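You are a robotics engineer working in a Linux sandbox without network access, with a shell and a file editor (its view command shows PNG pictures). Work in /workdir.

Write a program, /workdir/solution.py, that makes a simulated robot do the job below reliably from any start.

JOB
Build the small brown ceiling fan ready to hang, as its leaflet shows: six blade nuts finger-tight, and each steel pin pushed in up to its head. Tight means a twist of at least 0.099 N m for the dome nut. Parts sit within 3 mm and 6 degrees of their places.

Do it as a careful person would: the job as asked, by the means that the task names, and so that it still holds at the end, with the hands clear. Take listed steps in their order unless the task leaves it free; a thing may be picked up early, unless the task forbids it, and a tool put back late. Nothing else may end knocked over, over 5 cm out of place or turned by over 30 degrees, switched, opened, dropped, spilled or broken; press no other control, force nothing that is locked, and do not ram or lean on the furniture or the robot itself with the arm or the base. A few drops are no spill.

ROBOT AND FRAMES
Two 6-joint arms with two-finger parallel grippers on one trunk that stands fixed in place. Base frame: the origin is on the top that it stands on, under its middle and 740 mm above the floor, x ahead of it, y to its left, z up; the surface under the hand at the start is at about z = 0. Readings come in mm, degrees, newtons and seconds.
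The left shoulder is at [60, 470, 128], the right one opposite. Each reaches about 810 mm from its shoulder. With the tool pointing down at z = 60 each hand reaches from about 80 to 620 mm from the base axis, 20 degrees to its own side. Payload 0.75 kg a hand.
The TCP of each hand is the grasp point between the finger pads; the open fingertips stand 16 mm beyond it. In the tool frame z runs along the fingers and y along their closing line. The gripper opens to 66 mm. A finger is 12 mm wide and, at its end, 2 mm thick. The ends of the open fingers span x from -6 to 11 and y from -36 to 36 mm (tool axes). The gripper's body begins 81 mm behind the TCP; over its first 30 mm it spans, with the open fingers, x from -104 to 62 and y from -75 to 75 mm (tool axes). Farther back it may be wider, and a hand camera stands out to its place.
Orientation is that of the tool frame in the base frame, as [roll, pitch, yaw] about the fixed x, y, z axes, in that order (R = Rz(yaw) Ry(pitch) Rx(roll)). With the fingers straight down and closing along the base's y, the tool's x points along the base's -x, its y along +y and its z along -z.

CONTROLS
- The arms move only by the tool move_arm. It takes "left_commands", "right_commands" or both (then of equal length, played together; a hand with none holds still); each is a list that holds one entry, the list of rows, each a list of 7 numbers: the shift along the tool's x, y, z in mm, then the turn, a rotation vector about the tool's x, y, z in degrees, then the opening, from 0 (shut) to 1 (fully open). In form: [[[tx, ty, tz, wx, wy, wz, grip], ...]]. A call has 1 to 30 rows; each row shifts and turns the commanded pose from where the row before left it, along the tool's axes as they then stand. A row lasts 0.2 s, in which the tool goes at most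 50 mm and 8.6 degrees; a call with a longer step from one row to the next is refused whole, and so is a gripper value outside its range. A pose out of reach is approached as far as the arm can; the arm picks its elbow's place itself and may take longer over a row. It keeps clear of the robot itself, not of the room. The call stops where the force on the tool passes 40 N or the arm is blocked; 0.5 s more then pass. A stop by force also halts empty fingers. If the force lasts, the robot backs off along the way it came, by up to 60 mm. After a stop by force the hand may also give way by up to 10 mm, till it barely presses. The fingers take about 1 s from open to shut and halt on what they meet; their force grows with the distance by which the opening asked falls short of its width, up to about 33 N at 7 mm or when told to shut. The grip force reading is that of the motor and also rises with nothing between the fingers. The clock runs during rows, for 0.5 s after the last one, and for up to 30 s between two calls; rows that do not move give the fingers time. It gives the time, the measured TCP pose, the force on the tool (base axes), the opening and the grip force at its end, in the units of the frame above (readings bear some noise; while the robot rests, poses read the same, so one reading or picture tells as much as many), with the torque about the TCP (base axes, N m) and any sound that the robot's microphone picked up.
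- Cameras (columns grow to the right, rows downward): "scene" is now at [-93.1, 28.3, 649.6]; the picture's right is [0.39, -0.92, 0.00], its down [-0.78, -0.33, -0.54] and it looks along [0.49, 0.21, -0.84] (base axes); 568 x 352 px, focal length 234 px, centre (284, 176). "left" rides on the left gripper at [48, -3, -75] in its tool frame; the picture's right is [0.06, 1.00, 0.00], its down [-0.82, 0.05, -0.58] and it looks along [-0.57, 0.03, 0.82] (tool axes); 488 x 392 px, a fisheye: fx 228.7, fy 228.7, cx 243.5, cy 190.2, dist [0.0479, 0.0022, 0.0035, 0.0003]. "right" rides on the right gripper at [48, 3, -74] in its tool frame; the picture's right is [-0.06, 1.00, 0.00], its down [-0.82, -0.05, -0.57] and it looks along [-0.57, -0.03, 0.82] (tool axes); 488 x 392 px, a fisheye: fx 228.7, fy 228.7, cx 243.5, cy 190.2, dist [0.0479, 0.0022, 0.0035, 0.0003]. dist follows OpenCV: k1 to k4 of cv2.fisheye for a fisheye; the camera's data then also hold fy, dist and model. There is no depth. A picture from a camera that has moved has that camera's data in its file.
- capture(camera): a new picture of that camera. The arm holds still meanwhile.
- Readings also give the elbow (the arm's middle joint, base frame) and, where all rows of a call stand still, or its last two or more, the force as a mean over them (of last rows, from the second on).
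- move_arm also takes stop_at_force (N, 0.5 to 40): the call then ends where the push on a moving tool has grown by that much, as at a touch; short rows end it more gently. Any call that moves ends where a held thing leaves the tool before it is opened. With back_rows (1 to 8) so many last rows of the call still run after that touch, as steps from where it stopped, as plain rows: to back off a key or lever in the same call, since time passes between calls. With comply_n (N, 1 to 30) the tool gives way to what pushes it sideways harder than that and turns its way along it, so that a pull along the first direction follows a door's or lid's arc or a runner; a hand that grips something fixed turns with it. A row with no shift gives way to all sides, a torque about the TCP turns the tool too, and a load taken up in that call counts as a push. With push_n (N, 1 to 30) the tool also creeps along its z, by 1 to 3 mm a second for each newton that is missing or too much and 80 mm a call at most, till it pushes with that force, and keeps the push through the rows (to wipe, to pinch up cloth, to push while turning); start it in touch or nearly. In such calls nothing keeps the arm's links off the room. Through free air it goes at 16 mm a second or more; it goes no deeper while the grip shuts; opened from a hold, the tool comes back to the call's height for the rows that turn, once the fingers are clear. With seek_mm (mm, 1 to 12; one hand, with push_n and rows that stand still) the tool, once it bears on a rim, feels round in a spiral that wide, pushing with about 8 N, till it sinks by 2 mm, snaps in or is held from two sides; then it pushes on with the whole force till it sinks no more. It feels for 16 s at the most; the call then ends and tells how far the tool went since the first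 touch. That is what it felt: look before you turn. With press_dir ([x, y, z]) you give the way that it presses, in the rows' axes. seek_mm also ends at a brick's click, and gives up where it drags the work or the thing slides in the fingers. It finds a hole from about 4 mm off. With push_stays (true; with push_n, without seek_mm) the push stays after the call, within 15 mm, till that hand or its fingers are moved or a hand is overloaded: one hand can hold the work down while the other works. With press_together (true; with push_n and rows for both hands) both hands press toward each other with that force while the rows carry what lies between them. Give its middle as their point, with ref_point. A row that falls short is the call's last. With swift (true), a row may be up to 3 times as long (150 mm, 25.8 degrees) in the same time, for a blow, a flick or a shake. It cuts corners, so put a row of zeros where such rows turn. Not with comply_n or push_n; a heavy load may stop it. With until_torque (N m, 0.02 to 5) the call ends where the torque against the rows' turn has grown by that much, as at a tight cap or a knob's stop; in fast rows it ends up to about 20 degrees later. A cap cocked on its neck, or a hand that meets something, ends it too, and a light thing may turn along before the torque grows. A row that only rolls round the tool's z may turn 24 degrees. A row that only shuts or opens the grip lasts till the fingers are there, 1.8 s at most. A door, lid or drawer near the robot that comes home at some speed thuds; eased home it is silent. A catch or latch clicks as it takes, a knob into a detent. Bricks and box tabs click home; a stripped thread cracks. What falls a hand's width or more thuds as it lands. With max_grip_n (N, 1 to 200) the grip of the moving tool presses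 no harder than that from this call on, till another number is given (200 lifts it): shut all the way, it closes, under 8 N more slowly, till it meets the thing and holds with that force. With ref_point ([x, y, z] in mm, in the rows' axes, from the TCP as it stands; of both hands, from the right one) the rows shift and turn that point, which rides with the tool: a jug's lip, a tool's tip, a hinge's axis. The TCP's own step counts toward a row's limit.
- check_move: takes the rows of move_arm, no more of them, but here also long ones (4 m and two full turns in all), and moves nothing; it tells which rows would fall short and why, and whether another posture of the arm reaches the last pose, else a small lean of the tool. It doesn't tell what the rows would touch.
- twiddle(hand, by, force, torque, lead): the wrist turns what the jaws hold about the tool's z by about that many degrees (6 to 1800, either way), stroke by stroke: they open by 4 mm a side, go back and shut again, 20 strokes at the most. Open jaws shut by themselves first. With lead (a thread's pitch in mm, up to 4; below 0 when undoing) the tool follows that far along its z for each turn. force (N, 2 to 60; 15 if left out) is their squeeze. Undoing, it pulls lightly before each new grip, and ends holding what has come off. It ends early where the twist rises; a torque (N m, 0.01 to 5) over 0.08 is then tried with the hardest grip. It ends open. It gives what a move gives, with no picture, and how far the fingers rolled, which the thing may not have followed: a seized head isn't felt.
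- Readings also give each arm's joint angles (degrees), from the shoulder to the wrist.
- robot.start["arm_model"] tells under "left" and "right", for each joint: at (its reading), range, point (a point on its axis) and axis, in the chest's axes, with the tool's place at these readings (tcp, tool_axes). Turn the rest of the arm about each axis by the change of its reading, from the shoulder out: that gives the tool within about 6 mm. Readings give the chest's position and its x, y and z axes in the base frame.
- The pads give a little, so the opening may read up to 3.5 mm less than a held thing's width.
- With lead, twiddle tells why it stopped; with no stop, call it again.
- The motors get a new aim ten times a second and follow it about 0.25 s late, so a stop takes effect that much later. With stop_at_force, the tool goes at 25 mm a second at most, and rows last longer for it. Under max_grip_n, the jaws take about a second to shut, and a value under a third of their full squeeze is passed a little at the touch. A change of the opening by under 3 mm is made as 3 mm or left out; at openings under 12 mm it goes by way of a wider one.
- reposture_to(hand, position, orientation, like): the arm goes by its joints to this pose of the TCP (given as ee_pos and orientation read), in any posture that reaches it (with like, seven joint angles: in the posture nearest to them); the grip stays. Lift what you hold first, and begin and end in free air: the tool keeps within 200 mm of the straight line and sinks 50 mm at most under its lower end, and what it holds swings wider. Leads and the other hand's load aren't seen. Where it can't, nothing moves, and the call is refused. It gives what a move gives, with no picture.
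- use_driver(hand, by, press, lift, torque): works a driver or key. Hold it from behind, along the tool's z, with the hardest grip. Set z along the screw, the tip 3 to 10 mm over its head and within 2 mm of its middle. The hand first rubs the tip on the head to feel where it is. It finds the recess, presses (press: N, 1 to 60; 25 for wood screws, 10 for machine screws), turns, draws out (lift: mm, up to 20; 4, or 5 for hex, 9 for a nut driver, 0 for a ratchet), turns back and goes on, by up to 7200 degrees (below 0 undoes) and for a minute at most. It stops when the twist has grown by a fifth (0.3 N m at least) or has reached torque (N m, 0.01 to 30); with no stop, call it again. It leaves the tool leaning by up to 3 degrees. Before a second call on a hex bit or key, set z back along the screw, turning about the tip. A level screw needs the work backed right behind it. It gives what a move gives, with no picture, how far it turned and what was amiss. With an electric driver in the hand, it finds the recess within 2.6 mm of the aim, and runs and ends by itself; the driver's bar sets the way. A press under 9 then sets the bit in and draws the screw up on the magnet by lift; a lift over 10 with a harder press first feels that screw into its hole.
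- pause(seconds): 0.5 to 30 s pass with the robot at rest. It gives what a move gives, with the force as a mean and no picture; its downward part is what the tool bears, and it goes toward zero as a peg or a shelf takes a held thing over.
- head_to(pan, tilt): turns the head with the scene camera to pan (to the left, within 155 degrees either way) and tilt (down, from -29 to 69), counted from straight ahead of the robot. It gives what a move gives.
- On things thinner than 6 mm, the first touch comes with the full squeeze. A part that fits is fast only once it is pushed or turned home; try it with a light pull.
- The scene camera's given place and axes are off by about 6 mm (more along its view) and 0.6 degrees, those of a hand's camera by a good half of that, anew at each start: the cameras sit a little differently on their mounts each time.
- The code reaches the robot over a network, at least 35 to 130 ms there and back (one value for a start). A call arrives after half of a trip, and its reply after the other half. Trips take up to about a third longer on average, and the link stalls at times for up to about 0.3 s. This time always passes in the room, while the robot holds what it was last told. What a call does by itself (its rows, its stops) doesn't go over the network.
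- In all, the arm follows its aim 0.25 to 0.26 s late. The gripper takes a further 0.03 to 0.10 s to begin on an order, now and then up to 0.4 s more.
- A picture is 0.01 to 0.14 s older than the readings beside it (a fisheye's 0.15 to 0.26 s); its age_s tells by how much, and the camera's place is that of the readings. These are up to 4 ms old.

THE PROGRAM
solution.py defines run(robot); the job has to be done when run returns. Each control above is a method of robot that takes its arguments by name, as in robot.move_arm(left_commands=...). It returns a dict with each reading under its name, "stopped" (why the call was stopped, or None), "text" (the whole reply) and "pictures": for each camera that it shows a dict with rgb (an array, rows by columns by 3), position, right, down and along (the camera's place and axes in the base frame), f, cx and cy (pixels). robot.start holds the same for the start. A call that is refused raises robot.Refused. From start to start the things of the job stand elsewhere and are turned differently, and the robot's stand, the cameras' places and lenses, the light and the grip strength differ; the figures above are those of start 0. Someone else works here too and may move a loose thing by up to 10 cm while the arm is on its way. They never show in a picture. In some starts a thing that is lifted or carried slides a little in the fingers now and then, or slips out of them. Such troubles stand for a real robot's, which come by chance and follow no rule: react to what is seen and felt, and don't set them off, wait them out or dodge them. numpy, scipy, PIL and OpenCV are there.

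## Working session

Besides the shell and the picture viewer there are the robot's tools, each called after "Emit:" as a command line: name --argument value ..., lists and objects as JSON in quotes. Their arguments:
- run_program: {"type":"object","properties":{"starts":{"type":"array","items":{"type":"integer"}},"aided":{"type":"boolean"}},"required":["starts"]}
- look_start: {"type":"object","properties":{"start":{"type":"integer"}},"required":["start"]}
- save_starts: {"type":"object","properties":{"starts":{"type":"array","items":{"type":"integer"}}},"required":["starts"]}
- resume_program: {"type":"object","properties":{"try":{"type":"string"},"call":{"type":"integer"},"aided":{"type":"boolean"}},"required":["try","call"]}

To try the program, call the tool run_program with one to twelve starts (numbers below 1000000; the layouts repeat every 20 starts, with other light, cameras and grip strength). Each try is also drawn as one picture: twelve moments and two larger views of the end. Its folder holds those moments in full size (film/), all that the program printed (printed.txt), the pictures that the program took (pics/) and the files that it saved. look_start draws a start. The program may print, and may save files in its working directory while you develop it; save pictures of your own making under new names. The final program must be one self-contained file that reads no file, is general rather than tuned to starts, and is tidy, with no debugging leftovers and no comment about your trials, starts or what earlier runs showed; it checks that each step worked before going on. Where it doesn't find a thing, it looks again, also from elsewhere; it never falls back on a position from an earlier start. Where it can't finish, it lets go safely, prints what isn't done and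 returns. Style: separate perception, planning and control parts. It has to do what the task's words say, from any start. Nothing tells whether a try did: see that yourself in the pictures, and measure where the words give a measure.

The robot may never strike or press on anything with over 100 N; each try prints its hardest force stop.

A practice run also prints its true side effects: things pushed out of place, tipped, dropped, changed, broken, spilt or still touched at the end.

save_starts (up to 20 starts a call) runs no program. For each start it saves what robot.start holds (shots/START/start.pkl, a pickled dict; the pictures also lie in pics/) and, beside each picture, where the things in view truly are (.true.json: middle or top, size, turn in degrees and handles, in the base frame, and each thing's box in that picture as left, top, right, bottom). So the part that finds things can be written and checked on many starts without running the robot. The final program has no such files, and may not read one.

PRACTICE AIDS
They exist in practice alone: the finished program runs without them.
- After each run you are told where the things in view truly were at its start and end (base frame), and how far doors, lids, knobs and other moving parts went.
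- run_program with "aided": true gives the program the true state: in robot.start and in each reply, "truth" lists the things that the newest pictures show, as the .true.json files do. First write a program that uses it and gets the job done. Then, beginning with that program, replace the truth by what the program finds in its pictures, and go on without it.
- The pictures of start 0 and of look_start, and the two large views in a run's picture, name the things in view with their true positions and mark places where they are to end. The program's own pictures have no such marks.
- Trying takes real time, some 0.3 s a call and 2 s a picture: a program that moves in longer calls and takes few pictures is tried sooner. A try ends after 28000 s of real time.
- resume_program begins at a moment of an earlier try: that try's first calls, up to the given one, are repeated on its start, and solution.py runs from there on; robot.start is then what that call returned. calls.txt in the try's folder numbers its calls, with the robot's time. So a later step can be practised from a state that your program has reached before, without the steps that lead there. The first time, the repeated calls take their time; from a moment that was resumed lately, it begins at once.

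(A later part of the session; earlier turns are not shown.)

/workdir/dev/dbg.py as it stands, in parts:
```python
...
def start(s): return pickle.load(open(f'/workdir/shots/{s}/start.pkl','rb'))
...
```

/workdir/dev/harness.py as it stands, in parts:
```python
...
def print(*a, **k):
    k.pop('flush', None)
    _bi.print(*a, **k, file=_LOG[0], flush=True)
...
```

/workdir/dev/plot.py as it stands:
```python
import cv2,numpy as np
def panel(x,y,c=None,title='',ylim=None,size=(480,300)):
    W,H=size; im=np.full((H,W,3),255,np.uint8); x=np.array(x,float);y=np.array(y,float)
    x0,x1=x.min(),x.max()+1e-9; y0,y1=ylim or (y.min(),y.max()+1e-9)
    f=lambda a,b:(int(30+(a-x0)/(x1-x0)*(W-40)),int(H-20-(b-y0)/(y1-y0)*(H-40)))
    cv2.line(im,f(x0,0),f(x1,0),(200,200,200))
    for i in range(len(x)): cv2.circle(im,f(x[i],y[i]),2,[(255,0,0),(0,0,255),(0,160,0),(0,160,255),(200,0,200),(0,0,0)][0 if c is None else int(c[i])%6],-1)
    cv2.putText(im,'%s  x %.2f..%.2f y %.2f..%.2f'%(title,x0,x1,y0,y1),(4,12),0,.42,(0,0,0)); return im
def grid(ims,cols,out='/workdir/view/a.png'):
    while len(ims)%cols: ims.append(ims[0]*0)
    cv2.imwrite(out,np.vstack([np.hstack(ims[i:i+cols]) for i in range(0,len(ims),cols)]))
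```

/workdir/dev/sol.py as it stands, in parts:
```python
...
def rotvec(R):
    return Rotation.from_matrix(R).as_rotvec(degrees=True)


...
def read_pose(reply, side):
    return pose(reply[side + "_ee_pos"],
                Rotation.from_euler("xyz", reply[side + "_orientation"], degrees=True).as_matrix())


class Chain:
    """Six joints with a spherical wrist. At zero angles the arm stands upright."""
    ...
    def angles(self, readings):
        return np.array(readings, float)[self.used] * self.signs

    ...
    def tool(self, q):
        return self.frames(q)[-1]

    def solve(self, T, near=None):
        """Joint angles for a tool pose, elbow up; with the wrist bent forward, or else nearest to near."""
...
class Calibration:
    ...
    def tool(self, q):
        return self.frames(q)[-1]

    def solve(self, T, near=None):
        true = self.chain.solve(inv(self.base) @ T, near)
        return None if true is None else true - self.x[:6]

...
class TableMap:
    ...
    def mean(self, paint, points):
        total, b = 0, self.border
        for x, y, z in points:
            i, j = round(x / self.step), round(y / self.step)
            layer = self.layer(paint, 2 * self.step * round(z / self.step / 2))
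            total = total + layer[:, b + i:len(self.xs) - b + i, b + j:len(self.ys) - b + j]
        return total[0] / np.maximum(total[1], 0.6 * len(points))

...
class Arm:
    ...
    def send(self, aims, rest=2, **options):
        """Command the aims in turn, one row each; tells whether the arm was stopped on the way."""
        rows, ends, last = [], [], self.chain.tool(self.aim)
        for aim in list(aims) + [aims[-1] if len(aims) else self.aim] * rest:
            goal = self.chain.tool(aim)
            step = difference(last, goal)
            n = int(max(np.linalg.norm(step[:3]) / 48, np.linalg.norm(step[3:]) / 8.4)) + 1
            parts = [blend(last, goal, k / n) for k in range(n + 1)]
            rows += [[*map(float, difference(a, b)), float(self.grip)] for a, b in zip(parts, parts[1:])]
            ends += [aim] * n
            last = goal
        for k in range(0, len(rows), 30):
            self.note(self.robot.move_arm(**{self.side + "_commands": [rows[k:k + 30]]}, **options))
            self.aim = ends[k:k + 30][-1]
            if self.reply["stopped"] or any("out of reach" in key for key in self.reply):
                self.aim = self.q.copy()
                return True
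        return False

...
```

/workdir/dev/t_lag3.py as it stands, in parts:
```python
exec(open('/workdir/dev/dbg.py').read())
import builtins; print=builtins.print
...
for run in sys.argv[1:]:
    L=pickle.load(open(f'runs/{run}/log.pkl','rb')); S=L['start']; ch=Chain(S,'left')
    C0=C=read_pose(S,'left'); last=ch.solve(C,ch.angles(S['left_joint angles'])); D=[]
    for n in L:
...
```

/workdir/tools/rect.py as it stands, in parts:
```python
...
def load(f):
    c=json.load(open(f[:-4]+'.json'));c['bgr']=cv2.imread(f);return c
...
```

View /workdir/view/a.png

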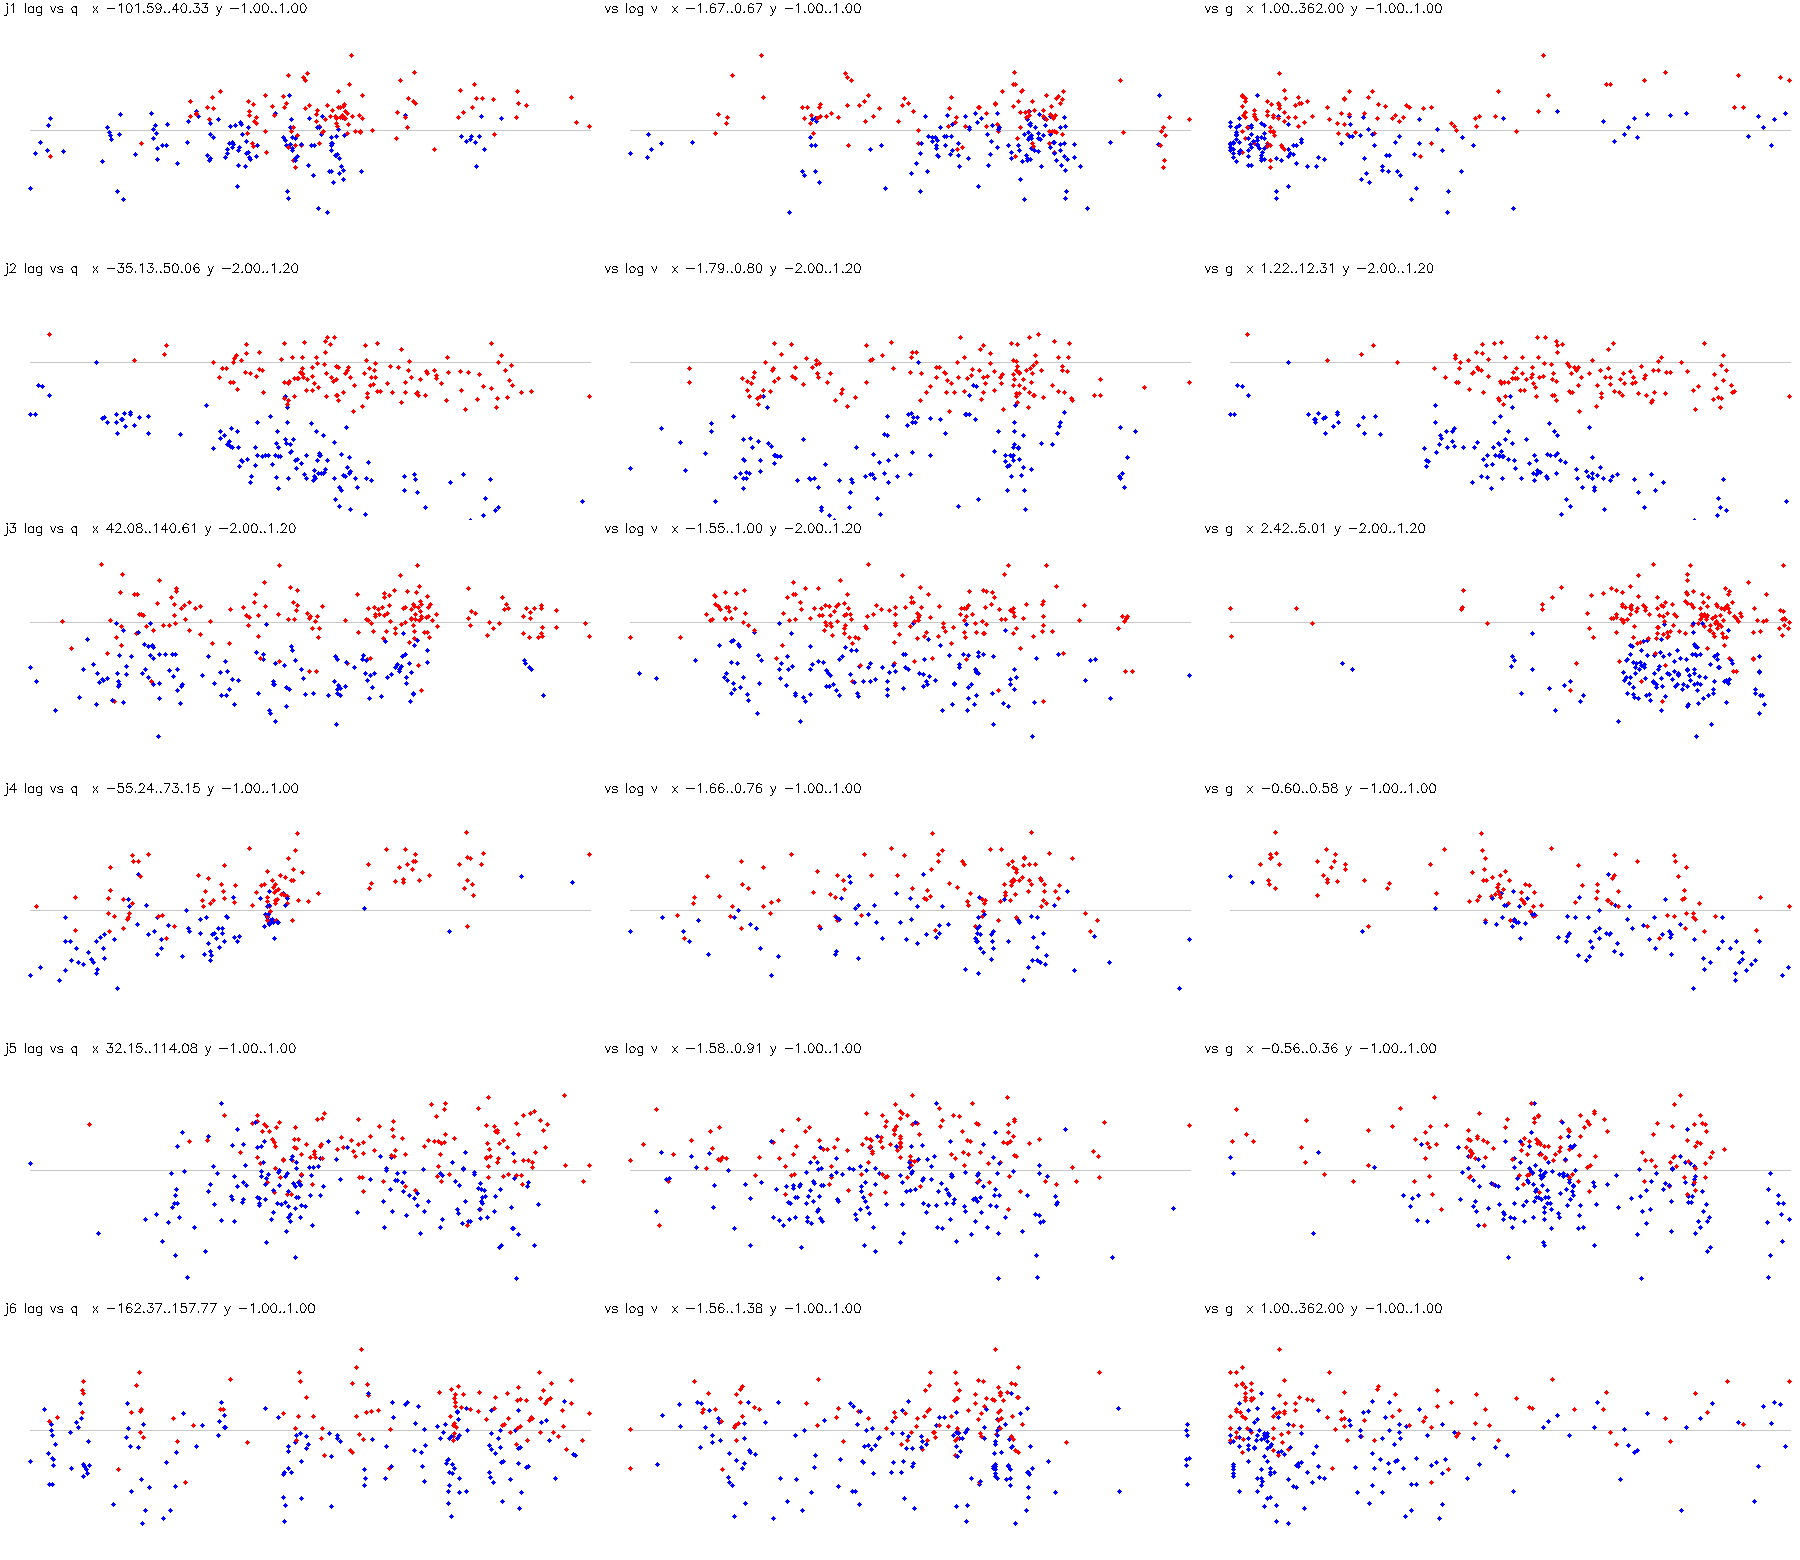

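```bash
cd /workdir; export OPENBLAS_NUM_THREADS=1; cat > /tmp/p.py <<'E'
import pickle,sys; sys.path.append('dev'); from plot import *
np.set_printoptions(precision=3,suppress=True,linewidth=200)
D=pickle.load(open('/tmp/lag3.pkl','rb')); ims=[]
fs=np.arange(0.02,3,0.002)
for j in range(6):
    E=[d for d in D if d['ok'][j]]; runs=sorted(set(d['run'] for d in E))
    q=np.array([d['q'][j] for d in E]); s=np.array([d['s'][j] for d in E]); g=np.array([d['g'][j] for d in E]); y=np.array([d['lag'][j] for d in E]); R=np.array([[d['run']==r for r in runs] for d in E],float)
    A=np.c_[s,s*abs(g),g,R]; x=np.linalg.lstsq(A,y,rcond=None)[0]; r=y-A@x; print(j+1,x[:3],x[3:].mean().round(2),r.std().round(3))
    r=np.clip(r,-.5,.5); Z=np.exp(2j*np.pi*fs[:,None]*q)
    for name,v in (('r',r),('s r',r*s)):
        P=sum(np.abs(Z@(v*R[:,k]))**2 for k in range(len(runs)))/(v@v)
        ims.append(panel(fs,P,None,'j%d %s best period %.2f'%(j+1,name,1/fs[P.argmax()]),(0,P.max()),(900,240)))
grid(ims,2)
E
python /tmp/p.py
```

```text
1 [ 0.141 -0.    -0.   ] -0.0 0.187
2 [ 0.111  0.071 -0.096] -0.16 0.211
3 [ 0.341  0.016 -0.04 ] -0.17 0.299
4 [ 0.123  0.149 -0.438] 0.04 0.169
5 [ 0.177  0.118 -0.204] -0.01 0.239
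6 [0.173 1.049 2.754] -0.01 0.244
```

View /workdir/view/a.png

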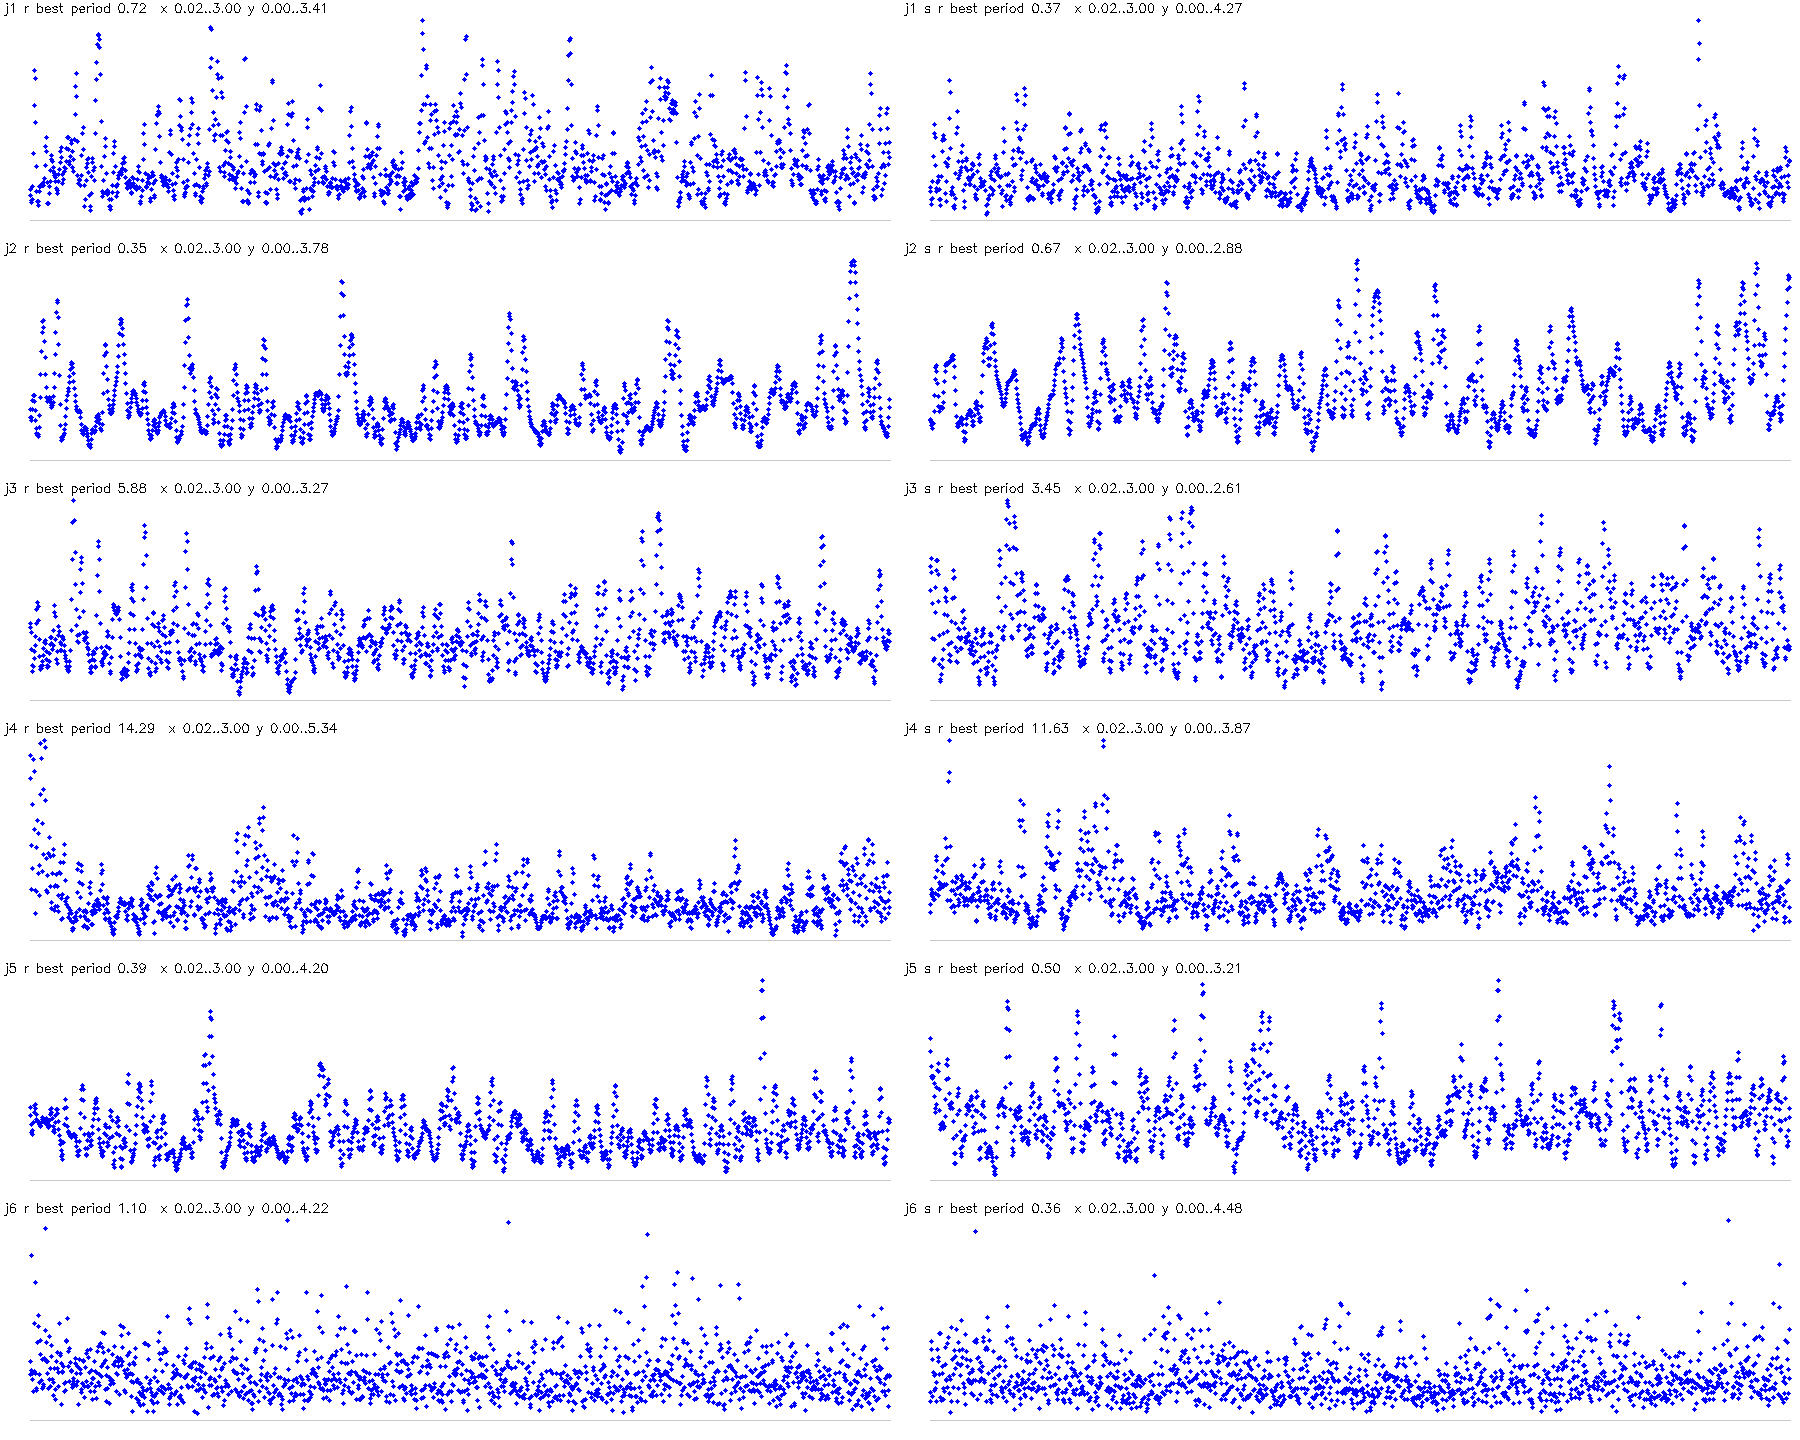

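```bash
cd /workdir; export OPENBLAS_NUM_THREADS=1; cat > /tmp/p.py <<'E'
import pickle,sys; sys.path.append('dev'); from plot import *
np.set_printoptions(precision=2,suppress=True,linewidth=200)
D=pickle.load(open('/tmp/lag3.pkl','rb')); ims=[]
R=np.full((len(D),6),np.nan)
for j in range(6):
    k=np.array([d['ok'][j] for d in D]); E=[d for d in D if d['ok'][j]]
    s=np.array([d['s'][j] for d in E]); g=np.array([d['g'][j] for d in E])*(0<j<5); y=np.array([d['lag'][j] for d in E])
    A=np.c_[s,s*abs(g),g,1+0*g]; x=np.linalg.lstsq(A,y,rcond=None)[0]; R[k,j]=y-A@x
c=lambda a,b:(lambda k:np.corrcoef(a[k],b[k])[0,1])(np.isfinite(a+b))
print(np.array([[c(R[:,i],R[:,j]) for j in range(6)] for i in range(6)]))
for l in (1,2,3,6,12): print('lag',l,np.array([c(R[l:,j],R[:-l,j]) for j in range(6)]))
runs=sorted(set(d['run'] for d in D))
for j in range(6):
    k=np.isfinite(R[:,j]); ims.append(panel(np.arange(len(D))[k],R[k,j],[runs.index(d['run']) for d,o in zip(D,k) if o],'j%d'%(j+1),(-1,1),(1800,220)))
grid(ims,1)
E
python /tmp/p.py
```

```text
[[ 1.    0.12 -0.12 -0.16  0.16  0.64]
 [ 0.12  1.   -0.57  0.04  0.38 -0.02]
 [-0.12 -0.57  1.   -0.11 -0.7   0.07]
 [-0.16  0.04 -0.11  1.    0.15 -0.48]
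 [ 0.16  0.38 -0.7   0.15  1.   -0.01]
 [ 0.64 -0.02  0.07 -0.48 -0.01  1.  ]]
lag 1 [0.31 0.32 0.13 0.05 0.12 0.24]
lag 2 [0.25 0.19 0.02 0.05 0.05 0.18]
lag 3 [ 0.2   0.27  0.04 -0.11  0.14  0.2 ]
lag 6 [0.09 0.32 0.14 0.08 0.19 0.1 ]
lag 12 [ 0.17  0.23  0.01 -0.04  0.05  0.16]
```

View /workdir/view/a.png

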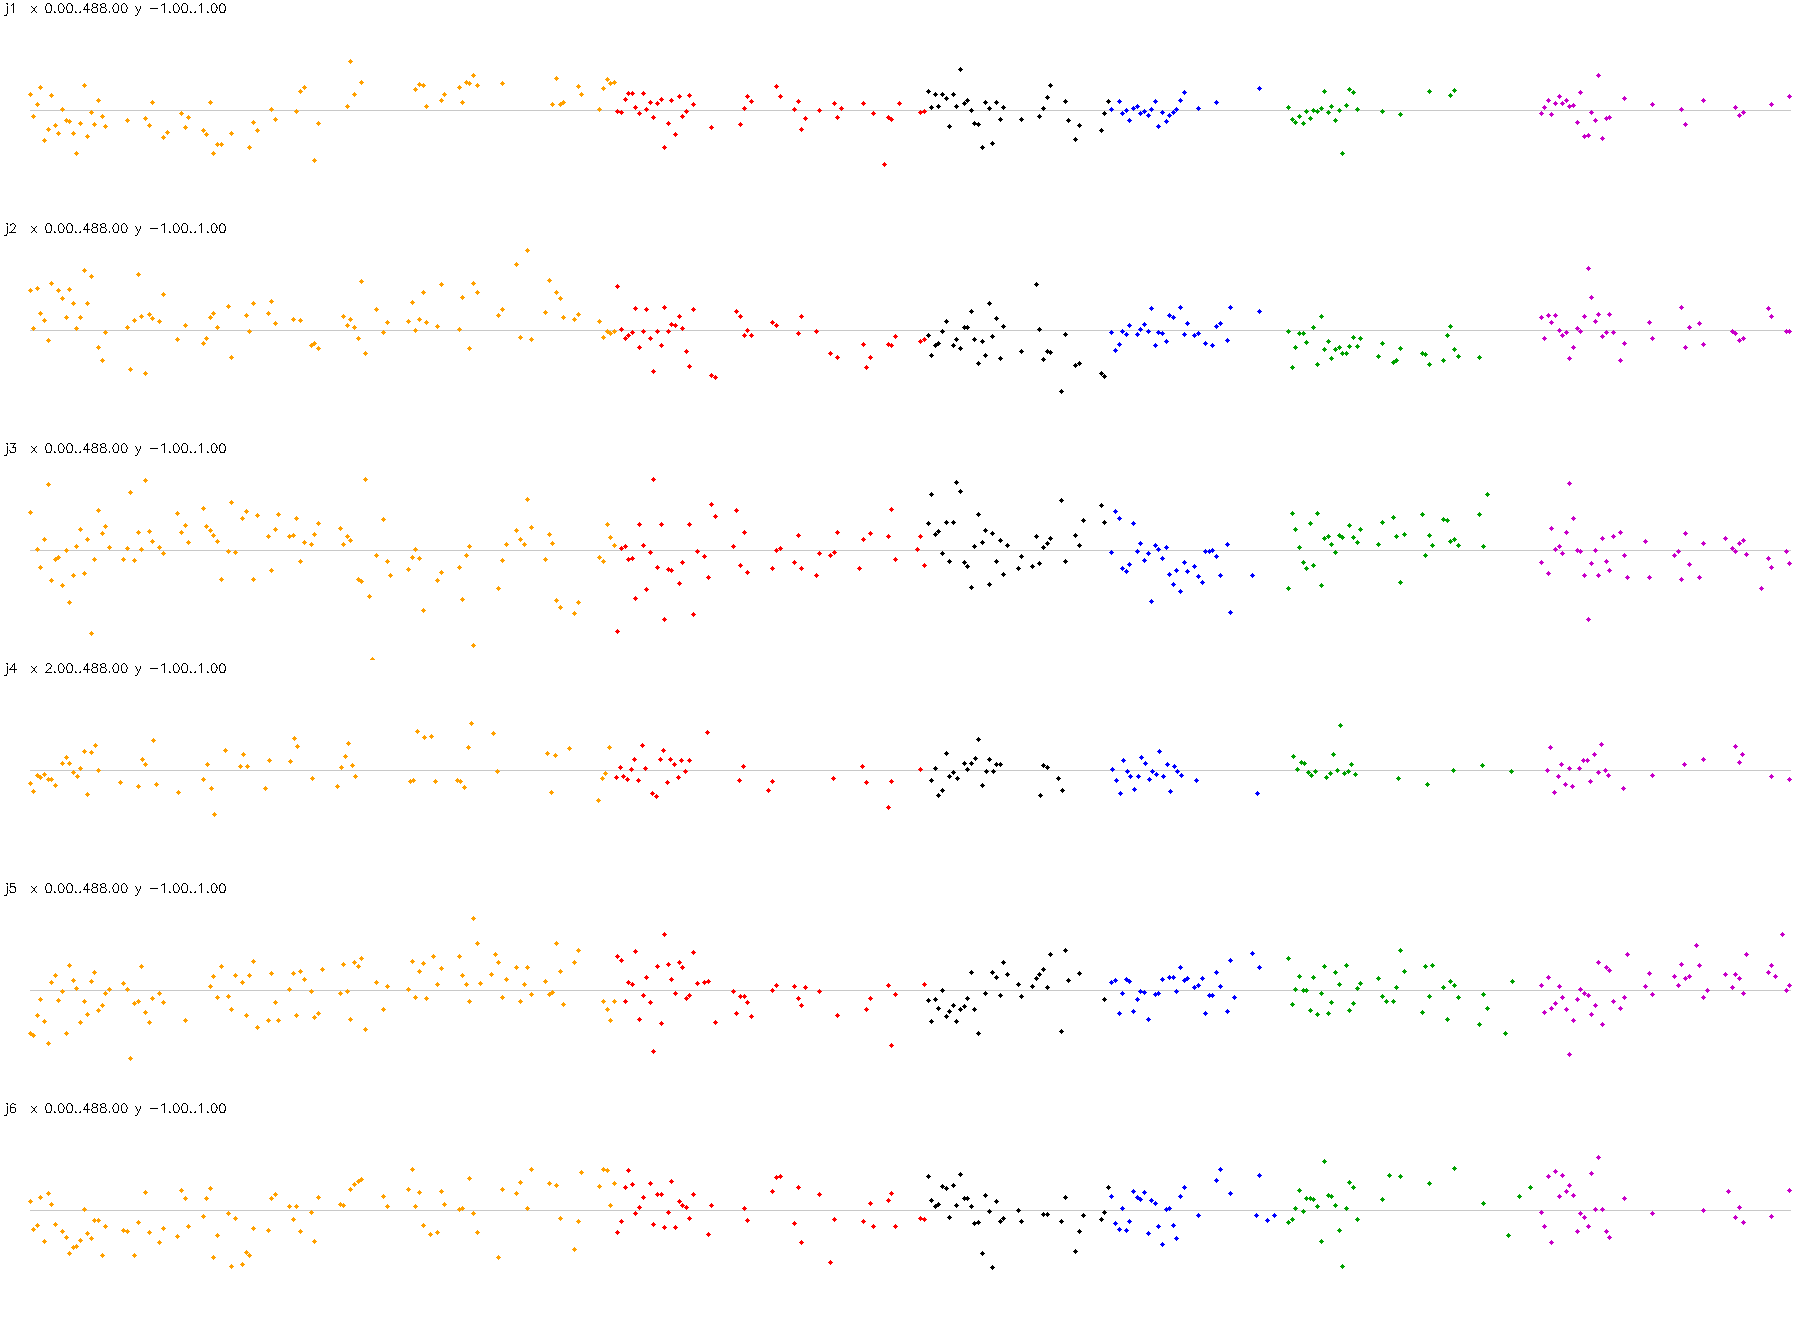

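```bash
cd /workdir; export OPENBLAS_NUM_THREADS=1; cat > /tmp/p.py <<'E'
exec(open('/workdir/dev/dbg.py').read())
import builtins; print=builtins.print
from plot import *
D=pickle.load(open('/tmp/lag3.pkl','rb')); ims=[]; ch=Chain(start(0),'left')
R=np.zeros((len(D),6)); OK=np.array([d['ok'] for d in D])
for j in range(6):
    k=OK[:,j]
    s=np.array([d['s'][j] for d in D]); g=np.array([d['g'][j] for d in D])*(0<j<5); y=np.array([d['lag'][j] for d in D])
    A=np.c_[s,s*abs(g),g,1+0*g]; x=np.linalg.lstsq(A[k],y[k],rcond=None)[0]; R[:,j]=y-A@x
k=OK.sum(1)>=6; E=[d for d,o in zip(D,k) if o]; print(k.sum())
X=np.array([np.r_[(ch.tool(d['q']+r)-ch.tool(d['q']))[:3,3],rotvec(ch.tool(d['q']+r)[:3,:3]@ch.tool(d['q'])[:3,:3].T)] for d,r in zip(E,R[k])])
print(X.std(0), 1.48*np.median(abs(X),axis=0)); print(np.corrcoef(X.T))
# pose reading against joint readings
for run in ('026_start3',):
    L=pickle.load(open(f'runs/{run}/log.pkl','rb')); c=Chain(L['start'],'left')
    d=np.array([c.solve(read_pose(r,'left'),c.angles(r['left_joint angles']))-c.angles(r['left_joint angles']) for n,v in L.items() if n!='start' and v[0]=='move_arm' for r in [v[2]]])
    print('pose-joints',d.mean(0),d.std(0))
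fs=np.arange(0.02,3,0.002); runs=sorted(set(d['run'] for d in E))
for a in range(3):
    p=np.array([d['C'][a,3] for d in E]); v=X[:,a]; Z=np.exp(2j*np.pi*fs[:,None]*p)
    P=sum(np.abs(Z@(v*np.array([d['run']==r for d in E])))**2 for r in runs)/(v@v)
    ims+=[panel(fs,P,None,'axis %d'%a,(0,P.max()),(900,240)),panel(np.arange(len(v)),v,[runs.index(d['run']) for d in E],'',(-4,4),(900,240))]
grid(ims,2)
E
python /tmp/p.py
```

```text
143
[1.03 1.11 1.15 0.16 0.16 0.15] [0.99 0.94 1.14 0.16 0.13 0.16]
[[ 1.    0.3   0.07  0.15 -0.05 -0.02]
 [ 0.3   1.    0.11  0.14  0.01  0.1 ]
 [ 0.07  0.11  1.   -0.3  -0.38 -0.21]
 [ 0.15  0.14 -0.3   1.    0.3   0.15]
 [-0.05  0.01 -0.38  0.3   1.    0.11]
 [-0.02  0.1  -0.21  0.15  0.11  1.  ]]
pose-joints [ 0.    0.01  0.03 -0.   -0.04  0.01] [0.03 0.05 0.06 0.06 0.06 0.06]
```

View /workdir/view/a.png

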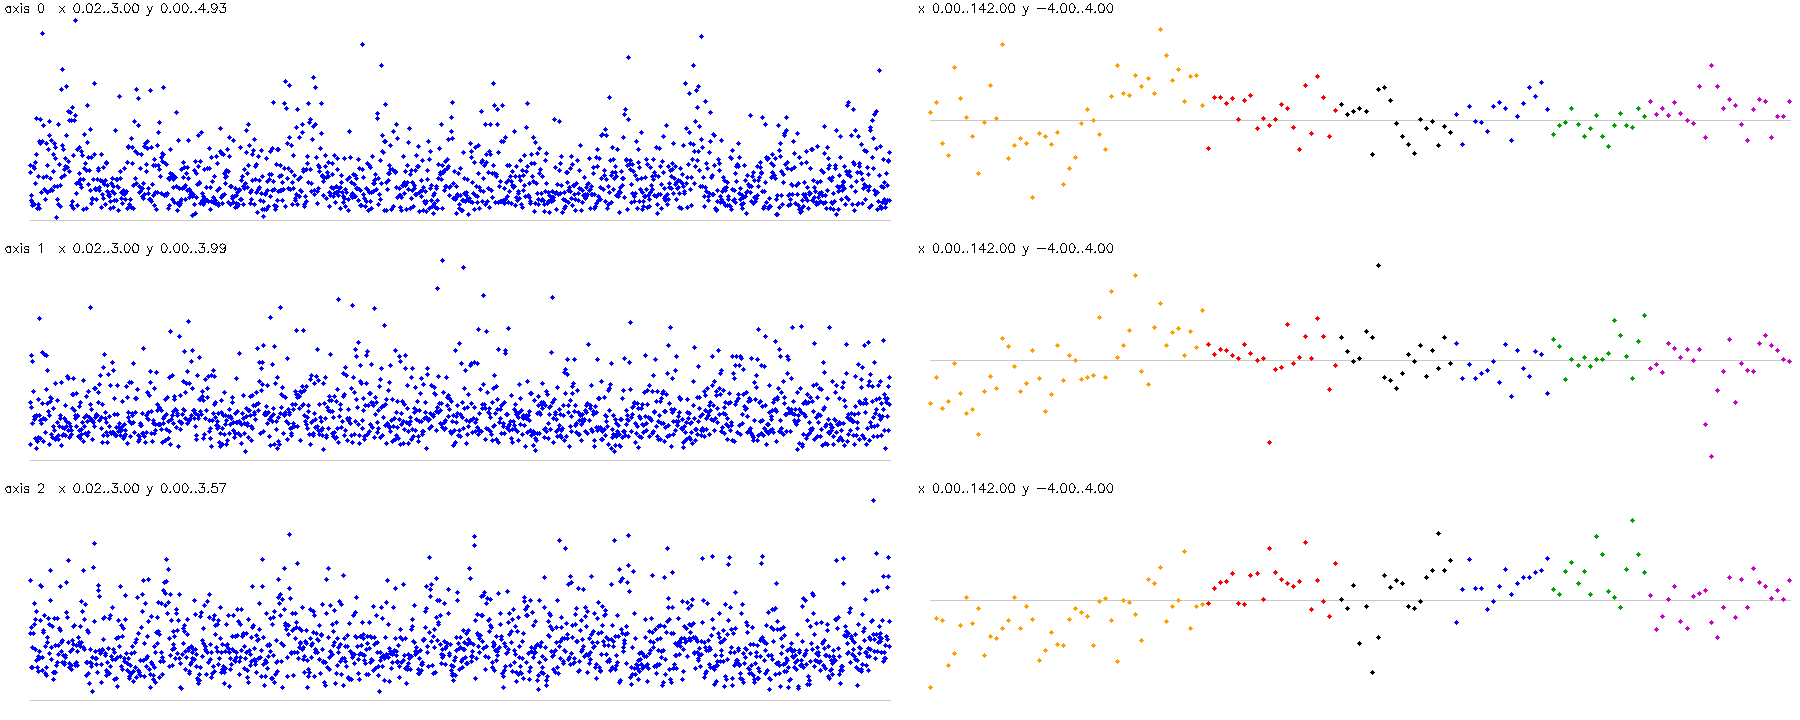

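```bash
cd /workdir; cat > solution.py <<'E'
import numpy as np, pickle
from scipy.spatial.transform import Rotation as Ro
def run(robot):
    out={}
    def rec(tag,r): out.setdefault(tag,[]).append(np.r_[r['left_ee_pos'],r['left_orientation'],r['left_wrist_force'],r['left_torque'],r['left_joint angles'],r['t']]); return r
    def mv(tag,rows,**k): return rec(tag,robot.move_arm(left_commands=[[list(map(float,x))+[0,0,0,1] if len(x)==3 else x for x in rows]],**k))
    Z=[0,0,0]
    mv('go',[[-10,-30,0,0,0,0,1]]*6+[[0,0,0,0,-5,0,1]]*5)
    mv('go',[[1,1,1]]); 
    for i in range(12): mv('zero',[Z]*4)
    for i in range(12): mv('tiny',[[0,0.02*(-1)**i,0]]+[Z]*3)
    d=np.array([6.,8,6])
    for tag,n,rest,k in (('n1r0',1,0,{}),('n1r2',1,2,{}),('n4r0',4,0,{}),('n4r1',4,1,{}),('n4r4',4,4,{}),('n16r1',16,1,{}),('n4stop',4,1,dict(stop_at_force=39))):
        for i in range(14):
            for s in (1,-1): r=mv(tag+'+-'[s<0],[s*d/n]*n+[Z]*rest,**k)
    p=np.array(r['left_ee_pos']); o=r['left_orientation']
    for i in range(12):
        for s in (1,0): rec('rep'+str(s),robot.reposture_to(hand='left',position=(p+s*np.array([-6,8,-6.])).tolist(),orientation=o))
    for i in range(40): mv('creep',[d/20])
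    pickle.dump(out,open('out.pkl','wb'))
E
```

```text
(no output)
```

Emit:
run_program --starts '[0,3]' --aided true

```text
start 0: the program ran to its end; ended at 461 s after 286 calls; force stops 0; side effects: none; picture: runs/027_start0/film.png
truly, at the start (base frame, mm): short fan blade middle [310.0, -4.0, 8.0], turned -1.0 degrees; short fan blade middle [344.0, -115.0, 8.0], turned 2.0 degrees; short fan blade middle [482.0, -231.0, 8.0], turned -1.0 degrees; down rod middle [385.0, 490.0, 105.0], turned -90.0 degrees; steel pin middle [440.0, 410.0, 15.0], turned -177.0 degrees; bell canopy middle [220.0, 323.0, 33.0], turned -90.0 degrees; trim ring middle [355.0, 342.0, 6.0], turned -76.0 degrees; cup canopy middle [261.0, 456.0, 27.0], turned -79.0 degrees; shackle middle [380.0, 401.0, 31.0], turned -59.0 degrees; steel pin middle [480.0, 410.0, 15.0], turned -3.0 degrees; rubber reel middle [430.0, 335.0, 23.0], turned 0.0 degrees; steel pin middle [520.0, 410.0, 15.0], turned -177.0 degrees; dome nut middle [393.0, 209.0, 8.0], turned -83.0 degrees; dome nut middle [468.0, 296.0, 8.0], turned -92.0 degrees; dome nut middle [497.0, 230.0, 8.0], turned -88.0 degrees; dome nut middle [474.0, 196.0, 8.0], turned -126.0 degrees
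truly, at the end (base frame, mm): short fan blade middle [310.0, -4.0, 8.0], turned -1.0 degrees; short fan blade middle [344.0, -115.0, 8.0], turned 2.0 degrees; short fan blade middle [482.0, -231.0, 8.0], turned -1.0 degrees; down rod middle [385.0, 490.0, 105.0], turned -90.0 degrees; steel pin middle [440.0, 410.0, 15.0], turned -177.0 degrees; bell canopy middle [220.0, 323.0, 33.0], turned -90.0 degrees; trim ring middle [355.0, 342.0, 6.0], turned -76.0 degrees; cup canopy middle [261.0, 456.0, 27.0], turned -79.0 degrees; shackle middle [380.0, 401.0, 31.0], turned -59.0 degrees; steel pin middle [480.0, 410.0, 15.0], turned -3.0 degrees; rubber reel middle [430.0, 335.0, 23.0], turned 0.0 degrees; steel pin middle [520.0, 410.0, 15.0], turned -177.0 degrees; dome nut middle [393.0, 209.0, 8.0], turned -83.0 degrees; dome nut middle [468.0, 296.0, 8.0], turned -92.0 degrees; dome nut middle [497.0, 230.0, 8.0], turned -88.0 degrees; dome nut middle [474.0, 196.0, 8.0], turned -126.0 degrees

start 3: the program ran to its end; ended at 449 s after 286 calls; force stops 0; side effects: none; picture: runs/027_start3/film.png
truly, at the start (base frame, mm): short fan blade middle [389.0, -6.0, 8.0], turned 4.0 degrees; short fan blade middle [370.0, -112.0, 8.0], turned 0.0 degrees; short fan blade middle [259.0, -248.0, 8.0], turned -19.0 degrees; down rod middle [385.0, 490.0, 105.0], turned -90.0 degrees; steel pin middle [440.0, 410.0, 15.0], turned -177.0 degrees; bell canopy middle [183.0, 267.0, 33.0], turned -96.0 degrees; trim ring middle [378.0, 256.0, 6.0], turned -91.0 degrees; cup canopy middle [297.0, 397.0, 27.0], turned -100.0 degrees; shackle middle [384.0, 418.0, 31.0], turned -75.0 degrees; steel pin middle [480.0, 410.0, 15.0], turned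 -3.0 degrees; rubber reel middle [430.0, 335.0, 23.0], turned 0.0 degrees; steel pin middle [520.0, 410.0, 15.0], turned -177.0 degrees; dome nut middle [388.0, 365.0, 8.0], turned -109.0 degrees; dome nut middle [499.0, 325.0, 8.0], turned -104.0 degrees; dome nut middle [501.0, 261.0, 8.0], turned -100.0 degrees; dome nut middle [451.0, 140.0, 8.0], turned -123.0 degrees
truly, at the end (base frame, mm): short fan blade middle [389.0, -6.0, 8.0], turned 4.0 degrees; short fan blade middle [370.0, -112.0, 8.0], turned 0.0 degrees; short fan blade middle [259.0, -248.0, 8.0], turned -19.0 degrees; down rod middle [385.0, 490.0, 105.0], turned -90.0 degrees; steel pin middle [440.0, 410.0, 15.0], turned -177.0 degrees; bell canopy middle [183.0, 267.0, 33.0], turned -96.0 degrees; trim ring middle [378.0, 256.0, 6.0], turned -91.0 degrees; cup canopy middle [297.0, 397.0, 27.0], turned -100.0 degrees; shackle middle [384.0, 418.0, 31.0], turned -75.0 degrees; steel pin middle [480.0, 410.0, 15.0], turned -3.0 degrees; rubber reel middle [430.0, 335.0, 23.0], turned 0.0 degrees; steel pin middle [520.0, 410.0, 15.0], turned -177.0 degrees; dome nut middle [388.0, 365.0, 8.0], turned -109.0 degrees; dome nut middle [499.0, 325.0, 8.0], turned -104.0 degrees; dome nut middle [501.0, 261.0, 8.0], turned -100.0 degrees; dome nut middle [451.0, 140.0, 8.0], turned -123.0 degrees
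```

```bash
cd /workdir; ls; wc -l src/*.py; ls runs | tail -20; cat solution.py | head -80
```

```text
dbg_048.jpg
dbg_078.jpg
dbg_204.jpg
dbg_333.jpg
dev
pics
runs
shots
solution.py
src
start0
tools
view
   233 src/a_geometry.py
   167 src/b_parts.py
   328 src/c_vision.py
   189 src/d_chain.py
   182 src/e_scene.py
   165 src/f_planning.py
   201 src/g_grasps.py
   182 src/h_control.py
   157 src/i_survey.py
   237 src/j_handling.py
   344 src/k_job.py
  2385 total
024_start9
025_start10
025_start11
025_start12
025_start13
025_start14
025_start15
025_start16
025_start17
025_start18
025_start19
025_start4
026_start0
026_start1
026_start2
026_start3
026_start8
026_start9
027_start0
027_start3
import numpy as np, pickle
from scipy.spatial.transform import Rotation as Ro
def run(robot):
    out={}
    def rec(tag,r): out.setdefault(tag,[]).append(np.r_[r['left_ee_pos'],r['left_orientation'],r['left_wrist_force'],r['left_torque'],r['left_joint angles'],r['t']]); return r
    def mv(tag,rows,**k): return rec(tag,robot.move_arm(left_commands=[[list(map(float,x))+[0,0,0,1] if len(x)==3 else x for x in rows]],**k))
    Z=[0,0,0]
    mv('go',[[-10,-30,0,0,0,0,1]]*6+[[0,0,0,0,-5,0,1]]*5)
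    mv('go',[[1,1,1]]); 
    for i in range(12): mv('zero',[Z]*4)
    for i in range(12): mv('tiny',[[0,0.02*(-1)**i,0]]+[Z]*3)
    d=np.array([6.,8,6])
    for tag,n,rest,k in (('n1r0',1,0,{}),('n1r2',1,2,{}),('n4r0',4,0,{}),('n4r1',4,1,{}),('n4r4',4,4,{}),('n16r1',16,1,{}),('n4stop',4,1,dict(stop_at_force=39))):
        for i in range(14):
            for s in (1,-1): r=mv(tag+'+-'[s<0],[s*d/n]*n+[Z]*rest,**k)
    p=np.array(r['left_ee_pos']); o=r['left_orientation']
    for i in range(12):
        for s in (1,0): rec('rep'+str(s),robot.reposture_to(hand='left',position=(p+s*np.array([-6,8,-6.])).tolist(),orientation=o))
    for i in range(40): mv('creep',[d/20])
    pickle.dump(out,open('out.pkl','wb'))
```

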